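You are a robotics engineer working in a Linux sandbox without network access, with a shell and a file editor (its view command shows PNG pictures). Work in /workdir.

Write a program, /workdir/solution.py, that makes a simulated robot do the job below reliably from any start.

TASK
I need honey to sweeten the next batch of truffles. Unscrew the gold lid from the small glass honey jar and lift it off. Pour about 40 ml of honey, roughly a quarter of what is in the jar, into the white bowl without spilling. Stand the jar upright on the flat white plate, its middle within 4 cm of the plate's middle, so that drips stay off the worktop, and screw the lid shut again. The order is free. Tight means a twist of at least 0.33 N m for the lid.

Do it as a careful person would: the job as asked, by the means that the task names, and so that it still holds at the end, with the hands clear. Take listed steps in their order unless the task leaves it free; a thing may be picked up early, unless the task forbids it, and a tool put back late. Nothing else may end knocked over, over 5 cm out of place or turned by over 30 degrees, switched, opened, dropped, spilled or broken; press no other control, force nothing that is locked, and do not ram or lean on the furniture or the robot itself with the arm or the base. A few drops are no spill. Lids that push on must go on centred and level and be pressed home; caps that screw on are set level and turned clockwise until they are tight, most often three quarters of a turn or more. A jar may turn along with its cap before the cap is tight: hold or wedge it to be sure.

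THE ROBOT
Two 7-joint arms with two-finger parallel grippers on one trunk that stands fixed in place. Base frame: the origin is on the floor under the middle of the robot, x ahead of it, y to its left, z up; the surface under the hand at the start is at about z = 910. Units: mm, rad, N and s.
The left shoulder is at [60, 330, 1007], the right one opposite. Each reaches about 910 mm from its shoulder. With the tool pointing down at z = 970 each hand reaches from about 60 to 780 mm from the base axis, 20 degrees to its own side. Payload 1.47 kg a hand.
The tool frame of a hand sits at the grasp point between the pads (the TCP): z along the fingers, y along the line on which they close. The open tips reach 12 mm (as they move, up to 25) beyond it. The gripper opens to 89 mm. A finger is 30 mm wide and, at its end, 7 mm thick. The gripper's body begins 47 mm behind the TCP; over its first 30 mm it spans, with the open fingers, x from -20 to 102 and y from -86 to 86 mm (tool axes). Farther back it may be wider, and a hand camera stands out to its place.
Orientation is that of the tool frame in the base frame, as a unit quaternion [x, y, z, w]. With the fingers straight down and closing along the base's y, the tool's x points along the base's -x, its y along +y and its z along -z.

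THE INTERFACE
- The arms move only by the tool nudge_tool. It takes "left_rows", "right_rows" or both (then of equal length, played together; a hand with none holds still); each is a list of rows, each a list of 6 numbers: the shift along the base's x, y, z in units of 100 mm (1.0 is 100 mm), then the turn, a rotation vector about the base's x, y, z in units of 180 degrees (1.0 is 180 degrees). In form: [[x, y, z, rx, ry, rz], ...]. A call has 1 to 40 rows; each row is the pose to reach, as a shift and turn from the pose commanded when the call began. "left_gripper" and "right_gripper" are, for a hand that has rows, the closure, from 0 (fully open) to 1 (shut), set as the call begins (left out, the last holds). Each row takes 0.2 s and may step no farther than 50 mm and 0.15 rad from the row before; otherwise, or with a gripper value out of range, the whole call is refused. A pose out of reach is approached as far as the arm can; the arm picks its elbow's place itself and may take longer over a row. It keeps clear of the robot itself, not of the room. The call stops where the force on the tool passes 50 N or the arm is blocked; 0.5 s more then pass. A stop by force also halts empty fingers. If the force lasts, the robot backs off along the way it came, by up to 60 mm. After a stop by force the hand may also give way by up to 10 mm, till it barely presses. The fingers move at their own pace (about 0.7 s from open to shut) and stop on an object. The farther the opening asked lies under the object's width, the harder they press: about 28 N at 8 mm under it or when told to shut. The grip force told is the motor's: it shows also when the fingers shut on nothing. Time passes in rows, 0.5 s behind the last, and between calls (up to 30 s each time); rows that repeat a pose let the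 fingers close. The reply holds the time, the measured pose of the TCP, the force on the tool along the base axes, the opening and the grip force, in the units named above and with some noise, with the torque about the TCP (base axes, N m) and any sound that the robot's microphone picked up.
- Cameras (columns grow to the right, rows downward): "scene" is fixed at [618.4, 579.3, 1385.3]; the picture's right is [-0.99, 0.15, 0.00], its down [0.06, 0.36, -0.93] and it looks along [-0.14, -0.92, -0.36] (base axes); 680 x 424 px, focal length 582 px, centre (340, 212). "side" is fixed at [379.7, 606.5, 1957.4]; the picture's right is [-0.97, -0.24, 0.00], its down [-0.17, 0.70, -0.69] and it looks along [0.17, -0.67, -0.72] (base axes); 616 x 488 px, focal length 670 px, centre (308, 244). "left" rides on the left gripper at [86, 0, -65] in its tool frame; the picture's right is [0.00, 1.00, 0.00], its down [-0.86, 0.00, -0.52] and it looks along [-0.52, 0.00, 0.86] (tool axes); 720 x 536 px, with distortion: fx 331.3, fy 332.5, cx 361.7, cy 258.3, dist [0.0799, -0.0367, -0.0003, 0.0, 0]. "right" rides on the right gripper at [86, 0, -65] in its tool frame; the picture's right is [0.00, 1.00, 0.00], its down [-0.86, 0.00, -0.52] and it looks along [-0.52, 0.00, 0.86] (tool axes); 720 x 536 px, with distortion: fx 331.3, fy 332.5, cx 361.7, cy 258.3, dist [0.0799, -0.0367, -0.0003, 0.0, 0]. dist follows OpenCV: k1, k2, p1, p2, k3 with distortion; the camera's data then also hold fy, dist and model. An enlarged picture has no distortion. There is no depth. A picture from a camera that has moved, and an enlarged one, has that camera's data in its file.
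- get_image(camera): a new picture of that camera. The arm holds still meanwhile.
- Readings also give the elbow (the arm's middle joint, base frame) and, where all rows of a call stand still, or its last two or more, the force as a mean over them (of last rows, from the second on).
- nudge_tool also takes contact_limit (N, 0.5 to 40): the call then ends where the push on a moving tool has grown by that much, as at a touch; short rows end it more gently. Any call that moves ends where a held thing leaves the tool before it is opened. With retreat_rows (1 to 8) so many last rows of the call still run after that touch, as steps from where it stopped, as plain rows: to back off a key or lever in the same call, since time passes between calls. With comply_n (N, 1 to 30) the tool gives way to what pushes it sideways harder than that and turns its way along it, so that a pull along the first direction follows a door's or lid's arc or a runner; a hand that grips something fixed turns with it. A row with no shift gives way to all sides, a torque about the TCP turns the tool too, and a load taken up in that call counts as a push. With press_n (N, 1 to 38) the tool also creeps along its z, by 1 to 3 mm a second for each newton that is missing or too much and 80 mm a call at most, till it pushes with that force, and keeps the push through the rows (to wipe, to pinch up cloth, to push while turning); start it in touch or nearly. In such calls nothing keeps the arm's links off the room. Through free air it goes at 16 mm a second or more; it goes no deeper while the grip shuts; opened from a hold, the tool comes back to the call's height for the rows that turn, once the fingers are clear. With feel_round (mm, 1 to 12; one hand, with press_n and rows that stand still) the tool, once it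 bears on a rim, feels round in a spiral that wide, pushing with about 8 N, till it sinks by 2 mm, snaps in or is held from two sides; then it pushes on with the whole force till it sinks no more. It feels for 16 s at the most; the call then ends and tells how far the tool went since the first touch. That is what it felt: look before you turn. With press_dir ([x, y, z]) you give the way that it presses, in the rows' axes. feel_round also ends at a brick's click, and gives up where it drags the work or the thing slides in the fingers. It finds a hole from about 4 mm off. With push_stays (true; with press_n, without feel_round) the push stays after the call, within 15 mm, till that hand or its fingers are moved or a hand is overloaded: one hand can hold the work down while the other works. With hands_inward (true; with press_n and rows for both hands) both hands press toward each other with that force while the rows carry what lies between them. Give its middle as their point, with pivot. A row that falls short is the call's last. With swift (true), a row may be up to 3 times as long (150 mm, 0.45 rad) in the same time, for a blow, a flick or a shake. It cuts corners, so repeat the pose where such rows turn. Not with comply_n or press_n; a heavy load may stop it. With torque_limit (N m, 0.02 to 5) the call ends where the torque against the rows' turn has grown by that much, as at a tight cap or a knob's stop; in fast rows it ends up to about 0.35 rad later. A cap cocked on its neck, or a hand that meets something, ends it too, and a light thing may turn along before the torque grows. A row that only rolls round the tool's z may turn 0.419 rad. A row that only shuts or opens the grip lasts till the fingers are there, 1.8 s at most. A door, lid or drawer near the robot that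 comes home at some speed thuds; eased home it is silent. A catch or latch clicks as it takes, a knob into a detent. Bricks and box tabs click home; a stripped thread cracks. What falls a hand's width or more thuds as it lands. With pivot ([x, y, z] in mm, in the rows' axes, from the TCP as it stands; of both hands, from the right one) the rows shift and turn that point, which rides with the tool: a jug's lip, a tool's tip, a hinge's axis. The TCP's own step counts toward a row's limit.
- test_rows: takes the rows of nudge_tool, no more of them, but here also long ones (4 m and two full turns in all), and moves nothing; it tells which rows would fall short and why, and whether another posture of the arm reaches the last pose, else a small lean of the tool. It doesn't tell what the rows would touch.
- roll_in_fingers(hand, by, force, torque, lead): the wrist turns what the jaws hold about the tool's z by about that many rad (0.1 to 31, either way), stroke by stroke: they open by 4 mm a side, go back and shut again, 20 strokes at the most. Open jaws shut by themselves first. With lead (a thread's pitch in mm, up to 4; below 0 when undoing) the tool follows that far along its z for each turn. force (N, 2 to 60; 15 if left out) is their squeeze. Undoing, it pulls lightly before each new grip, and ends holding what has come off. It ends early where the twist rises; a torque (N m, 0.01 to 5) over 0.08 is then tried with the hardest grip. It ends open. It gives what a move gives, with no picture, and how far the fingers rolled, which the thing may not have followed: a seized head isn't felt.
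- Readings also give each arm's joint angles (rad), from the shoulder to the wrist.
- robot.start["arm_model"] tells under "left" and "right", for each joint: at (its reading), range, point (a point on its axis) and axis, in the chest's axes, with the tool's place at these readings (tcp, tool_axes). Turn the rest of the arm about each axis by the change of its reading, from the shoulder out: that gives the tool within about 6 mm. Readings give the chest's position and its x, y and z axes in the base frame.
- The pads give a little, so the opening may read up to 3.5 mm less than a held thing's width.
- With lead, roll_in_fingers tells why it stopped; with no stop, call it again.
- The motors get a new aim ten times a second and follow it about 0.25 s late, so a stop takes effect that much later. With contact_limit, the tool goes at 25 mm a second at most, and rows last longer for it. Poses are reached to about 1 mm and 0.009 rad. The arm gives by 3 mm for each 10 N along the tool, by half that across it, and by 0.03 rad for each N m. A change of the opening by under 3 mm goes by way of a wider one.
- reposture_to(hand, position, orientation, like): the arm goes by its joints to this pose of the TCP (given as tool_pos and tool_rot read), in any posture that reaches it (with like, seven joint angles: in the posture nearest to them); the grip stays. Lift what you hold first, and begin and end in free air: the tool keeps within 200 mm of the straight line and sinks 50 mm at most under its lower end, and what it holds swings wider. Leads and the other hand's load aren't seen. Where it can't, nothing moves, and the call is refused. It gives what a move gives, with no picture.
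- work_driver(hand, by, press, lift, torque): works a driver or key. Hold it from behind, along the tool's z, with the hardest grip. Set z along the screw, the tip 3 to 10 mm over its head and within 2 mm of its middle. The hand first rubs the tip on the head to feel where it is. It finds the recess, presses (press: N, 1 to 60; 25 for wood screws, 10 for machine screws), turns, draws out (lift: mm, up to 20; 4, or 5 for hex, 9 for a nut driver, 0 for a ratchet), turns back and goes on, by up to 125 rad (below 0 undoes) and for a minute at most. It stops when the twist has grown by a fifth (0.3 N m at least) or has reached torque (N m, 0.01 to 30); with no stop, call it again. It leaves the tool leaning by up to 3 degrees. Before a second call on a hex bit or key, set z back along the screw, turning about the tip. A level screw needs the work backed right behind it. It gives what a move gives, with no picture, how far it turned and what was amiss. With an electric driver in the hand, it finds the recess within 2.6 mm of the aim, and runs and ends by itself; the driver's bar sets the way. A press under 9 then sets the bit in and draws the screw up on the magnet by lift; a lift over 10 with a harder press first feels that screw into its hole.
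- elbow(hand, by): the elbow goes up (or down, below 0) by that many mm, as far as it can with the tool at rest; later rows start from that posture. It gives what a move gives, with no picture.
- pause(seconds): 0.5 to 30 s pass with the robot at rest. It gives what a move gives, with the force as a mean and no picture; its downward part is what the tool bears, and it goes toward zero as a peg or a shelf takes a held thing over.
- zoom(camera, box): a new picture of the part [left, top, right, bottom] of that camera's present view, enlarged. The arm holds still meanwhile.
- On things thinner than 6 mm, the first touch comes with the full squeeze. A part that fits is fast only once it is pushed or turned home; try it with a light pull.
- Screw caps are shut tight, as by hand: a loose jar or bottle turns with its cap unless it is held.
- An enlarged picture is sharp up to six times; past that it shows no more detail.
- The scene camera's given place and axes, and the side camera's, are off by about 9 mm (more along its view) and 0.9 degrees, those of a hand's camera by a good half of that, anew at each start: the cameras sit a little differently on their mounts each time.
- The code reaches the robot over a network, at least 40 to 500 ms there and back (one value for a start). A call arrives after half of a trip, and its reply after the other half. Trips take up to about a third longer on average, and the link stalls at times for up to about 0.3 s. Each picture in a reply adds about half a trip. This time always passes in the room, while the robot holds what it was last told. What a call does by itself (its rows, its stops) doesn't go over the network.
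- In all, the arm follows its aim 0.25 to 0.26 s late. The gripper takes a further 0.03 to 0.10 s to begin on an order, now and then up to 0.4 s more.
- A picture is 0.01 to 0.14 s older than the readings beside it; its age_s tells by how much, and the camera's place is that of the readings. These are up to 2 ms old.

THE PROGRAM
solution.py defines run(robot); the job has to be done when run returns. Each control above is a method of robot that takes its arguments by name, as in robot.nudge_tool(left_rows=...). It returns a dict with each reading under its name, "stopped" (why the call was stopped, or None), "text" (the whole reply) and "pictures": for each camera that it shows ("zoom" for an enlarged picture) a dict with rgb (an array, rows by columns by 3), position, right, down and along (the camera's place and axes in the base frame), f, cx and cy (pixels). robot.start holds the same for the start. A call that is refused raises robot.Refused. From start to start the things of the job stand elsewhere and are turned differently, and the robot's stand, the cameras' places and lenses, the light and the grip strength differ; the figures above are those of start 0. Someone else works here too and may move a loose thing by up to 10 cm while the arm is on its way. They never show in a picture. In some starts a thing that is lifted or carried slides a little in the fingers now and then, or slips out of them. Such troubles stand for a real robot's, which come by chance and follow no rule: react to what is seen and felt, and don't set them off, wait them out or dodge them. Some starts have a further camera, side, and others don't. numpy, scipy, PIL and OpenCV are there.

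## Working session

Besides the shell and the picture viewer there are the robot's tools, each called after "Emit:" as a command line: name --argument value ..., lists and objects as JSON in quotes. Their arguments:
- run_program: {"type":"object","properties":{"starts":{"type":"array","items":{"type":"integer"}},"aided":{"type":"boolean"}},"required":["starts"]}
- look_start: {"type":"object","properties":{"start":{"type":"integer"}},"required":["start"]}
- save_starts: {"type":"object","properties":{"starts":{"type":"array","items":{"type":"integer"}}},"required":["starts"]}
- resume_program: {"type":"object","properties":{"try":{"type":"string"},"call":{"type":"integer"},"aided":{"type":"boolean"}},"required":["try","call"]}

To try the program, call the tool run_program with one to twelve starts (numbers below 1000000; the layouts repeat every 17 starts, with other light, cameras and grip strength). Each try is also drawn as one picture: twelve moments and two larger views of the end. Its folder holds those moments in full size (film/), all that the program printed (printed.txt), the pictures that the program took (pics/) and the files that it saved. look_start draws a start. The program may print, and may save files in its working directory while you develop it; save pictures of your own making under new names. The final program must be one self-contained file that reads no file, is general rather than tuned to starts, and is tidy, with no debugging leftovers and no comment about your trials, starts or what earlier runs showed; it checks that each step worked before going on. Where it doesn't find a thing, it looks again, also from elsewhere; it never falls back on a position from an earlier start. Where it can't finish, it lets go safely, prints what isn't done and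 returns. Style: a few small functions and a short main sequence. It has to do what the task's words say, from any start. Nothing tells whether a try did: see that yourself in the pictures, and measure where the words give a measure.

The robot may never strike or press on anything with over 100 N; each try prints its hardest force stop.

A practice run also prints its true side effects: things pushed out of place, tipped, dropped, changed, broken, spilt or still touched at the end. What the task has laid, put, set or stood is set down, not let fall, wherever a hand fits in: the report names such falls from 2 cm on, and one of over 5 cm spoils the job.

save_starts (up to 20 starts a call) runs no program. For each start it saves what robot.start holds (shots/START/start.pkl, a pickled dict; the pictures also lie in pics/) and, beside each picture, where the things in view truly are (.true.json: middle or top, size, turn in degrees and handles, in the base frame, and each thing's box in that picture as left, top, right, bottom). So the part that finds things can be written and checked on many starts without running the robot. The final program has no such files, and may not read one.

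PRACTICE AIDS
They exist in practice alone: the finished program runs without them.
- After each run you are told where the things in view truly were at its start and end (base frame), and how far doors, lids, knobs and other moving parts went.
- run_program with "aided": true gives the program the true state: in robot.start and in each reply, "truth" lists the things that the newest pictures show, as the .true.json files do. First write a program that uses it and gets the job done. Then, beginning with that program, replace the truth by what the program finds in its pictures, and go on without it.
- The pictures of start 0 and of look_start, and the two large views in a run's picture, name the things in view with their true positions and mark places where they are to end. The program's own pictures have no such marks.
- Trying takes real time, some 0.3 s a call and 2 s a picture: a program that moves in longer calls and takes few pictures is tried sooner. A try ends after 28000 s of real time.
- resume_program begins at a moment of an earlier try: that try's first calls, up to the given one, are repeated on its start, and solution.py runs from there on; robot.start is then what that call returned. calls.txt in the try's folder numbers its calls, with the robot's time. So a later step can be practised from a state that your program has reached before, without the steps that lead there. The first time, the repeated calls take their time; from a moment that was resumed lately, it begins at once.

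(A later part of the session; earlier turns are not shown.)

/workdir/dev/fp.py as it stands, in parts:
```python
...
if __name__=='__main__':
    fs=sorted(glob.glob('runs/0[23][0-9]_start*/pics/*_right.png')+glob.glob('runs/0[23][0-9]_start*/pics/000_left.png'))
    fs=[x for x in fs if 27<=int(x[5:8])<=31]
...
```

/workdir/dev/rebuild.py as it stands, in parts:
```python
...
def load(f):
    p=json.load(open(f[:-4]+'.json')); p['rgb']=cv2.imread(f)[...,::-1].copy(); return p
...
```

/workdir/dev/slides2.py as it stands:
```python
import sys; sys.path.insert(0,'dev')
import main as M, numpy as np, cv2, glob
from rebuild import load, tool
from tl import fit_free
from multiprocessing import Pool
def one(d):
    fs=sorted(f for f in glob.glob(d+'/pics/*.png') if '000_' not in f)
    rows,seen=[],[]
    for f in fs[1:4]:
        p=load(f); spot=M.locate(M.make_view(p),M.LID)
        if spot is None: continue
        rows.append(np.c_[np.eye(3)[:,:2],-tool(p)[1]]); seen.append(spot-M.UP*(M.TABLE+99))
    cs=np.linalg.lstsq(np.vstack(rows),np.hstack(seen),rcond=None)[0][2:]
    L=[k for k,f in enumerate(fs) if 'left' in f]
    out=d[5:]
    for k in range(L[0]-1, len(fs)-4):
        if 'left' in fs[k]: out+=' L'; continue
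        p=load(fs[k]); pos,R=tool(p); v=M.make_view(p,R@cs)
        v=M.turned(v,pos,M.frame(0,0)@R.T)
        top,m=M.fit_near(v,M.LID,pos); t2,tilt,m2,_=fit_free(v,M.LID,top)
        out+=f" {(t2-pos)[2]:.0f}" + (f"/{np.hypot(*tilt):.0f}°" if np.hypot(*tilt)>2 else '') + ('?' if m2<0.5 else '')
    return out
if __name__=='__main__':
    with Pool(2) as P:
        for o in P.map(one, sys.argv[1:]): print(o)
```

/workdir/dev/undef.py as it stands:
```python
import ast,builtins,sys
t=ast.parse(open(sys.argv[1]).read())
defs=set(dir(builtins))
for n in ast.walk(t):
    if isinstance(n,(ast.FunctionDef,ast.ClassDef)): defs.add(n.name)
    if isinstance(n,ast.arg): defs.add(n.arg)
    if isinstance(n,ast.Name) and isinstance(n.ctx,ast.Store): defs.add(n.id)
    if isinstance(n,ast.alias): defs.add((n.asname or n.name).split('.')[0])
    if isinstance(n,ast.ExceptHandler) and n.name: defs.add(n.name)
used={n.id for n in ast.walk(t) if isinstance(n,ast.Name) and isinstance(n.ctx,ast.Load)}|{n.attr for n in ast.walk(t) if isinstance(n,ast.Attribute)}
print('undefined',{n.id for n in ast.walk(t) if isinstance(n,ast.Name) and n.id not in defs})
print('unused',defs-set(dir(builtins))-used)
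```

View /workdir/runs/052_start177/film.png

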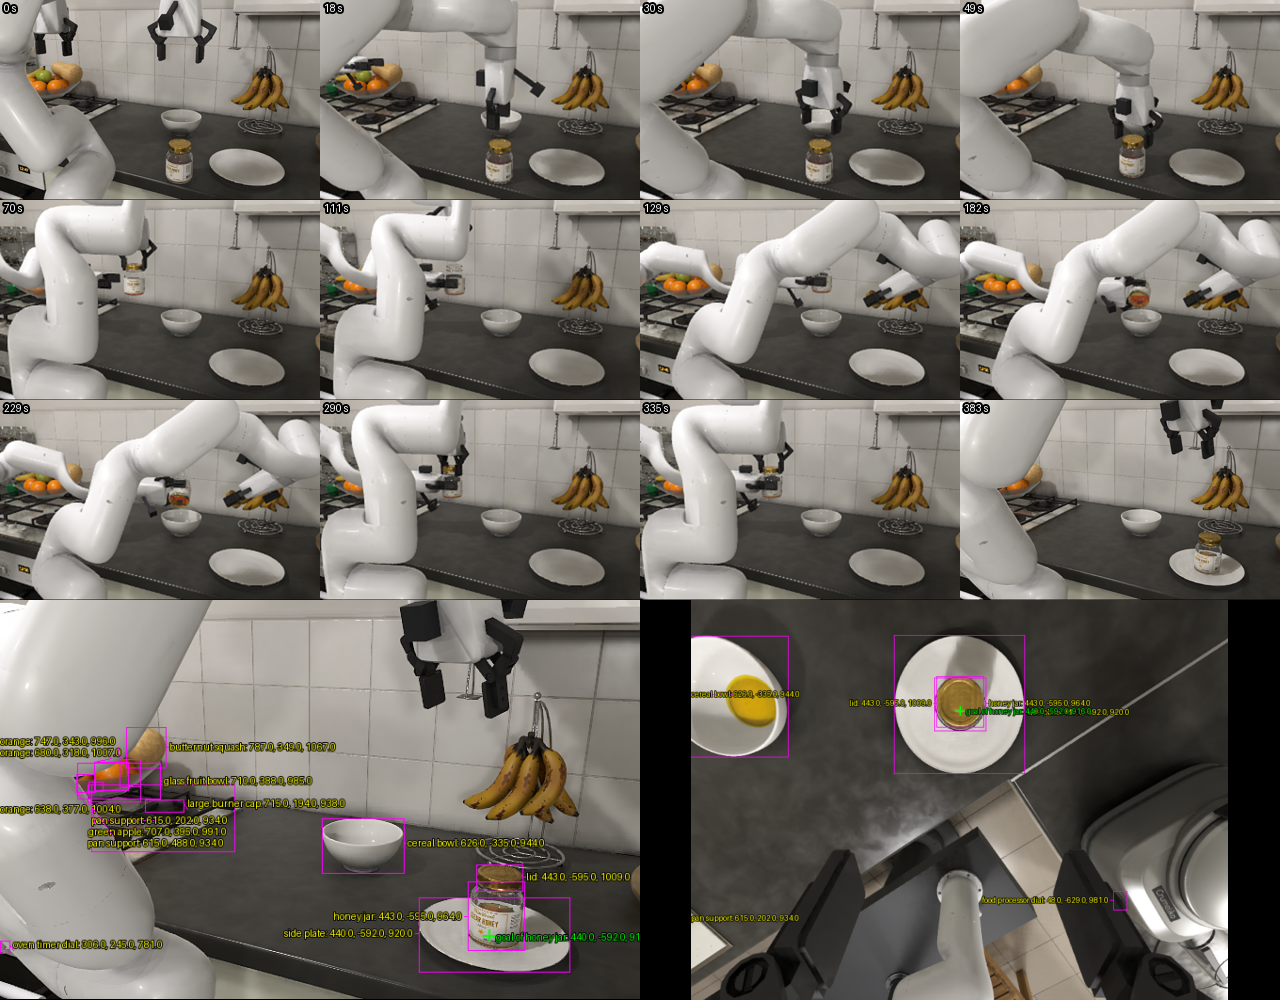

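View /workdir/runs/052_start184/film.png

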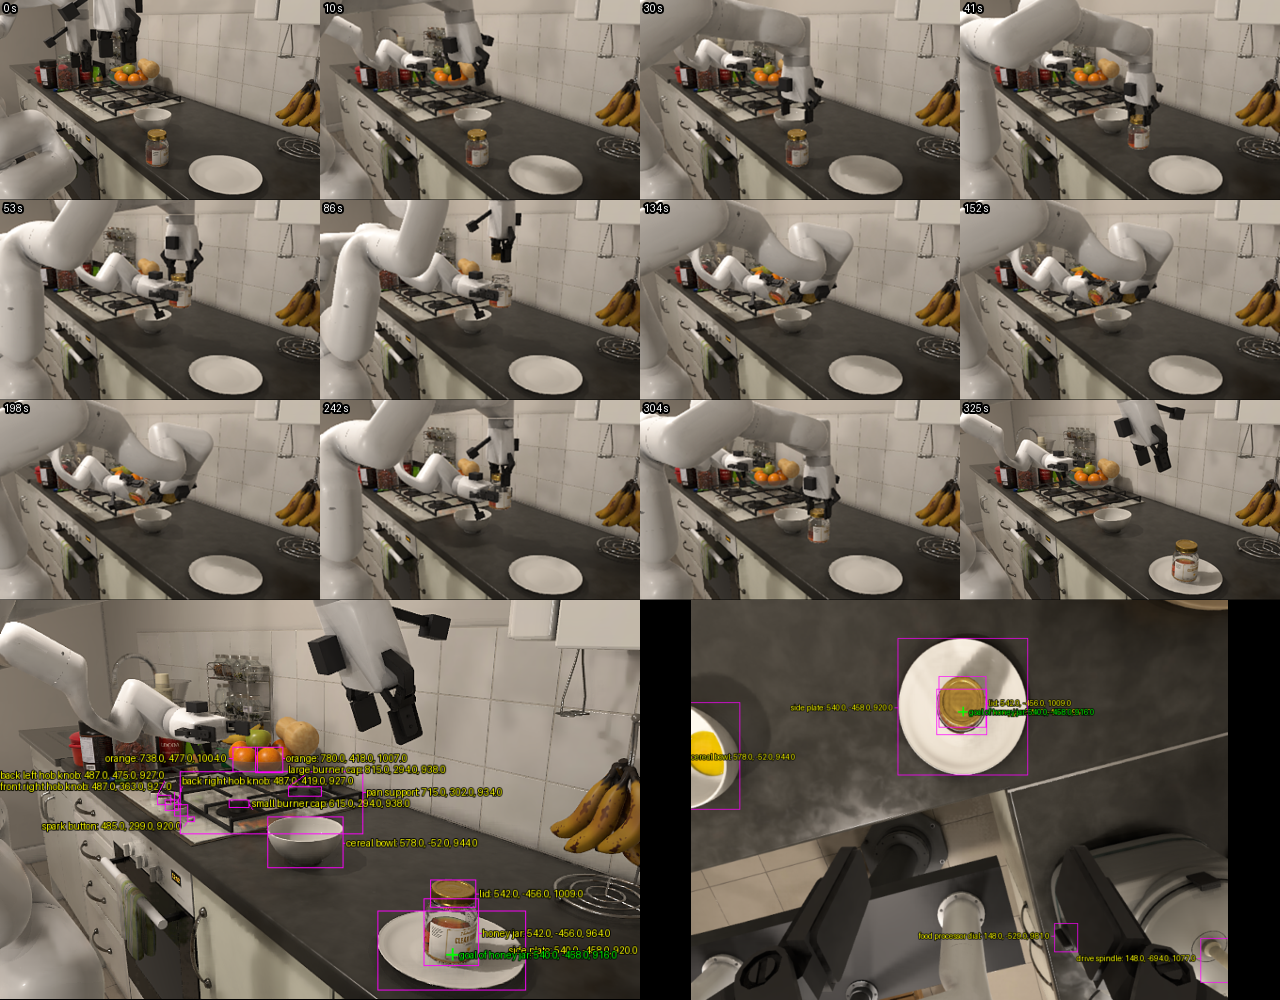

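```bash
cd /workdir && ls runs/052_start179/film runs/052_start183/film | tr '\n' ' '; echo; for s in 178 179 183; do ls runs/052_start$s/pics | grep png | tail -8 | tr '\n' ' '; echo; done; ls runs/052_start179/film/*.json 2>/dev/null | head -2; cat runs/052_start179/pics/000_scene.json
```

```text
runs/052_start179/film: 00_0s.png 01_11s.png 02_31s.png 03_44s.png 04_59s.png 05_92s.png 06_117s.png 07_161s.png 08_180s.png 09_232s.png 10_307s.png 11_328s.png  runs/052_start183/film: 00_0s.png 01_11s.png 02_24s.png 03_36s.png 04_51s.png 05_85s.png 06_129s.png 07_146s.png 08_190s.png 09_240s.png 10_272s.png 11_293s.png 
099_right.png 105_right.png 106_left.png 110_right.png 118_right.png 127_right.png 133_right.png 135_right.png 
101_right.png 105_right.png 106_left.png 110_right.png 118_right.png 127_right.png 133_right.png 135_right.png 
099_right.png 102_right.png 103_left.png 107_right.png 115_right.png 124_right.png 130_right.png 132_right.png 
{"position": [385.1, 538.8, 1304.2], "right": [-0.99, -0.1408, 0.0], "down": [-0.0324, 0.2276, -0.9732], "along": [0.137, -0.9635, -0.2299], "f": 582.5, "cx": 340.0, "cy": 212.0, "age_s": 0.093}
```

```bash
cd /workdir && cat > /tmp/lidlook.py <<'E'
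import json, glob, cv2, numpy as np
ends={178:(447,-423),179:(498,-431),183:(537,-356),187:(623,-384)}
rows=[[],[]]
for s,(x,y) in ends.items():
    d=f'runs/052_start{s}'
    c=json.load(open(d+'/pics/000_scene.json'))
    im=cv2.imread(sorted(glob.glob(d+'/film/*.png'))[-1])
    k=im.shape[1]/(2*c['cx'])
    v=np.array([x,y,975.])-c['position']; z=v@c['along']
    u,w=k*(c['cx']+c['f']*(v@c['right'])/z), k*(c['cy']+c['f']*(v@c['down'])/z)
    r=int(k*c['f']*85/z)
    t=cv2.resize(cv2.getRectSubPix(im,(2*r,2*r),(float(u),float(w))),(380,380),interpolation=cv2.INTER_CUBIC)
    cv2.putText(t,str(s),(4,18),0,0.6,(0,255,0),2); rows[0].append(t)
    f=sorted(glob.glob(d+'/pics/*_right.png'))[-4]
    t=cv2.resize(cv2.imread(f)[130:470,190:530],(380,380)); rows[1].append(t)
cv2.imwrite('/tmp/lidlook.png',np.vstack([np.hstack(r) for r in rows]))
E
python /tmp/lidlook.py
```

```text
(no output)
```

View /tmp/lidlook.png

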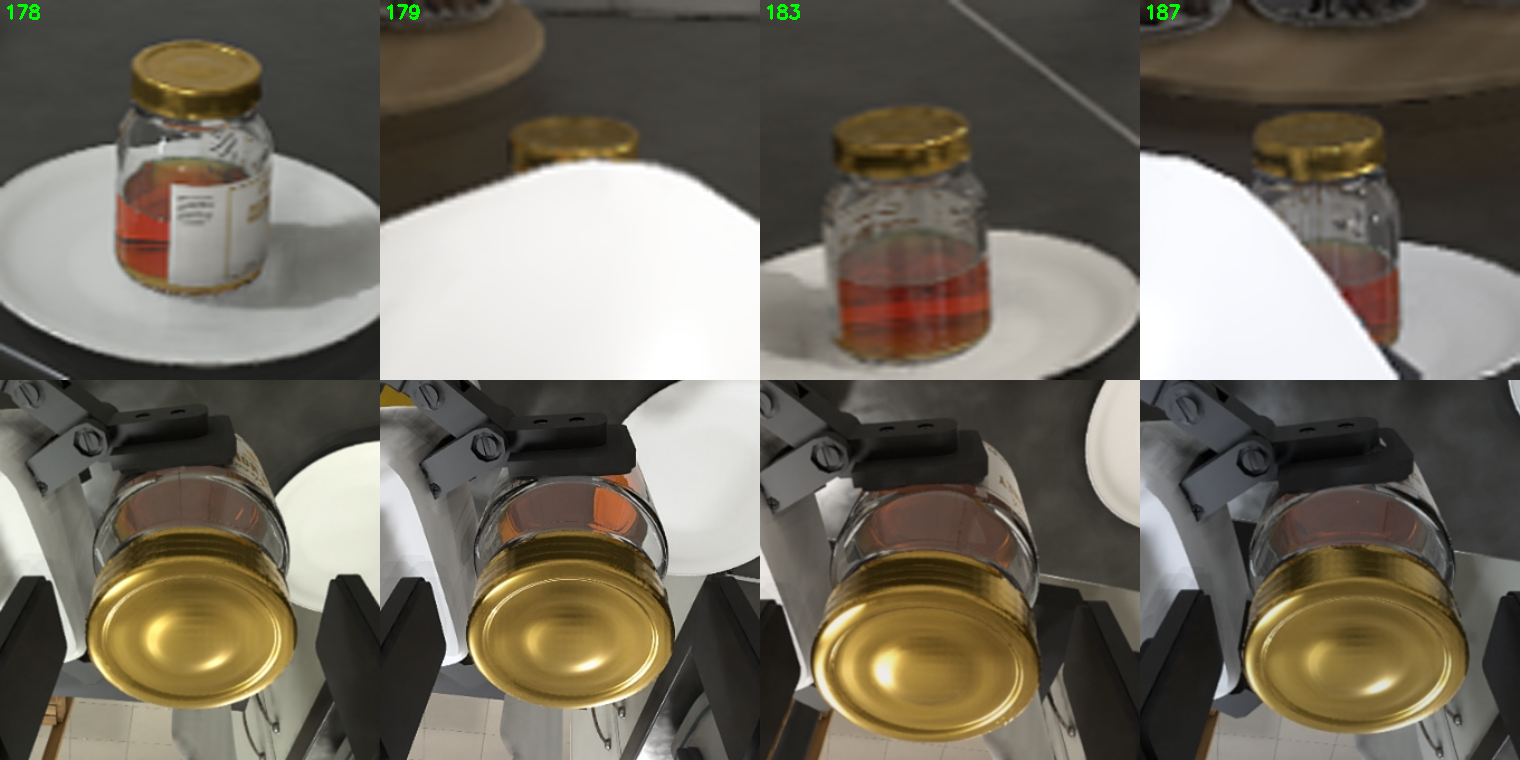

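```bash
cd /workdir && python dev/slides2.py runs/050_start1* runs/051_start1* | cut -c1-120; echo; for d in runs/05[012]_start1*; do cmp -s $d/solution.py solution.py || echo "DIFF $d"; awk -v d=$d '{ if ($4=="roll_in_fingers" && !f) {f=$1} } END {printf "%s first-roll#%s calls %s | ", substr(d,15), f, $1}' $d/calls.txt; cat $d/printed.txt | tr '\n' ' '; echo; done; python dev/undef.py solution.py; grep -nE "open\(|pickle|truth|imwrite|import os" solution.py
```

```text
050_start153 -1 L L -1 -2 -2 -2 -2 -2 -2 -2 L -2 -1 -1 L -2
050_start154 -2 L L -1 -2 -2 -2 -2 -2 -2 -2 L -2 -1 -2 L -2 L -2
050_start155 1 L L -0/2° 0 1 1 1 0 0 1 L -0 -0 1 L 1 L -2/6°
050_start156 -0 L L -0 -1 -1 -1 -1 -1 -1 -1 L -1 -0 -0 L -2
050_start157 -4 L L -24? -24? -24? -24? -24? -24? -24? -24? L -18? 15? 24? 24? L -8 -8 -8 L -9
050_start158 -1 L L -1 -1 -1 -1 -2 -2 -2 -1 L -2 -1 -2 L -1
050_start159 -2 L L -2 -2 -2 -2 -2 -2 -2 -2 L -2 -2 -2 L -2 L -2
050_start160 -1 L L -1 -1 -1 -1 -1 -1 -1 -1 L -1 -1 -1 L -1
050_start161 -2/2° L L -2 -3 -2 -2 -2 -2 -2 -2 L -2 -2 -2 L -2 L -6/5°
050_start162 -2 L L -1 -2 -2 -2 -2 -2 -2 -2 L 0 0 0 L 0 L -1
050_start163 -2 L L 4/3° 5/2° 5/2° 4/2° 5 5/2° 5/2° 5/2° L 9/3° 11/3° 11/3° L 11/3° L 11 -3 L -6/5°
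050_start164 -2 L L -2 -2 -2 -2 -2 -3 -2 -3 L -2 -2 -2 L -6/5°
051_start165 -3 L L -3 -3 -3 -3 -3 -3 -3 -3 L -3 -3 -3 L -3 L -4
051_start166 -3 L L -2 -3 -3 -3 -3 -3 -3 -3 L -3 -3 -3 L -2
051_start167 -1 L L -2 -2 -2 -2 -2 -2 -2 -2 L -2 -2 -1 L -2
051_start168 -0 L L -0 -0 -0 -0 -0 -0 -0 -0 L -0 -1 -1 L -1
051_start169 -2 L L -2 -2 -2 -2 -2 -2 -2 -2 L -2 -2 -2 L -2/2°
051_start170 -3 L L -3 -3 -3 -3 -3 -3 -3 -3 L -3 -3 -3 L -3
051_start171 -2 L L -2 -3 -3 -3 -3 -3 -3 -3 L -3 -3 -2 L -2
051_start172 -2 L L -2 3 3 3 3 3 3 3 L 3 3 3 L 3 L 2
051_start173 -3 L L -3 -4 -4 -4/2° -4 -4/2° -4/2° -4/2° L -3 -3 -3 L -3 L -3 L -6
051_start174 -24? L L -24? -24? -24? -24? -24? -24? -24? -24? L -24? -24? -24? L -24?
051_start175 -0 L L -0 -1 -1 -1 -1 -1 -1 -1 L -1 -0 -1 L -2
051_start176 -2 L L 3 12/3° 12/2° 12/2° 12/2° 12/2° 12/2° 12/2° L 12/3° 12/3° 12/3° L 12/3° L 9 -2 L -3

153 first-roll#36 calls 114 | Poured about 45 ml of honey 
154 first-roll#34 calls 115 | Poured about 39 ml of honey 
155 first-roll#35 calls 117 | Poured about 39 ml of honey 
156 first-roll#36 calls 117 | Poured about 45 ml of honey 
157 first-roll#35 calls 166 | Poured about 43 ml of honey 
158 first-roll#34 calls 111 | Poured about 38 ml of honey 
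159 first-roll#34 calls 116 | Poured about 39 ml of honey 
160 first-roll#49 calls 132 | Poured about 40 ml of honey 
161 first-roll#35 calls 120 | Poured about 38 ml of honey 
162 first-roll#36 calls 118 | Poured about 45 ml of honey 
163 first-roll#37 calls 127 | Poured about 48 ml of honey 
164 first-roll#47 calls 126 | Poured about 37 ml of honey 
165 first-roll#35 calls 116 | Poured about 42 ml of honey 
166 first-roll#34 calls 111 | Poured about 45 ml of honey 
167 first-roll#34 calls 111 | Poured about 42 ml of honey 
168 first-roll#34 calls 111 | Poured about 41 ml of honey 
169 first-roll#34 calls 114 | Poured about 37 ml of honey 
170 first-roll#34 calls 111 | Poured about 39 ml of honey 
171 first-roll#35 calls 113 | Poured about 42 ml of honey 
172 first-roll#34 calls 117 | Poured about 45 ml of honey 
173 first-roll#46 calls 132 | Poured about 42 ml of honey 
174 first-roll#42 calls 122 | Poured about 44 ml of honey 
175 first-roll#34 calls 112 | Poured about 42 ml of honey 
176 first-roll#35 calls 125 | Poured about 39 ml of honey 
177 first-roll#46 calls 137 | Poured about 42 ml of honey 
178 first-roll#34 calls 113 | Poured about 40 ml of honey 
179 first-roll#35 calls 113 | Poured about 42 ml of honey 
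180 first-roll#34 calls 115 | Poured about 40 ml of honey 
181 first-roll#35 calls 114 | Poured about 42 ml of honey 
182 first-roll#35 calls 114 | Poured about 45 ml of honey 
183 first-roll#34 calls 112 | Poured about 39 ml of honey 
184 first-roll#34 calls 123 | Poured about 35 ml of honey 
185 first-roll#34 calls 115 | Poured about 40 ml of honey 
186 first-roll#34 calls 111 | Poured about 41 ml of honey 
187 first-roll#34 calls 118 | Poured about 44 ml of honey 
188 first-roll#35 calls 119 | Poured about 45 ml of honey 
undefined set()
unused {'__init__', 'run', '_'}
```

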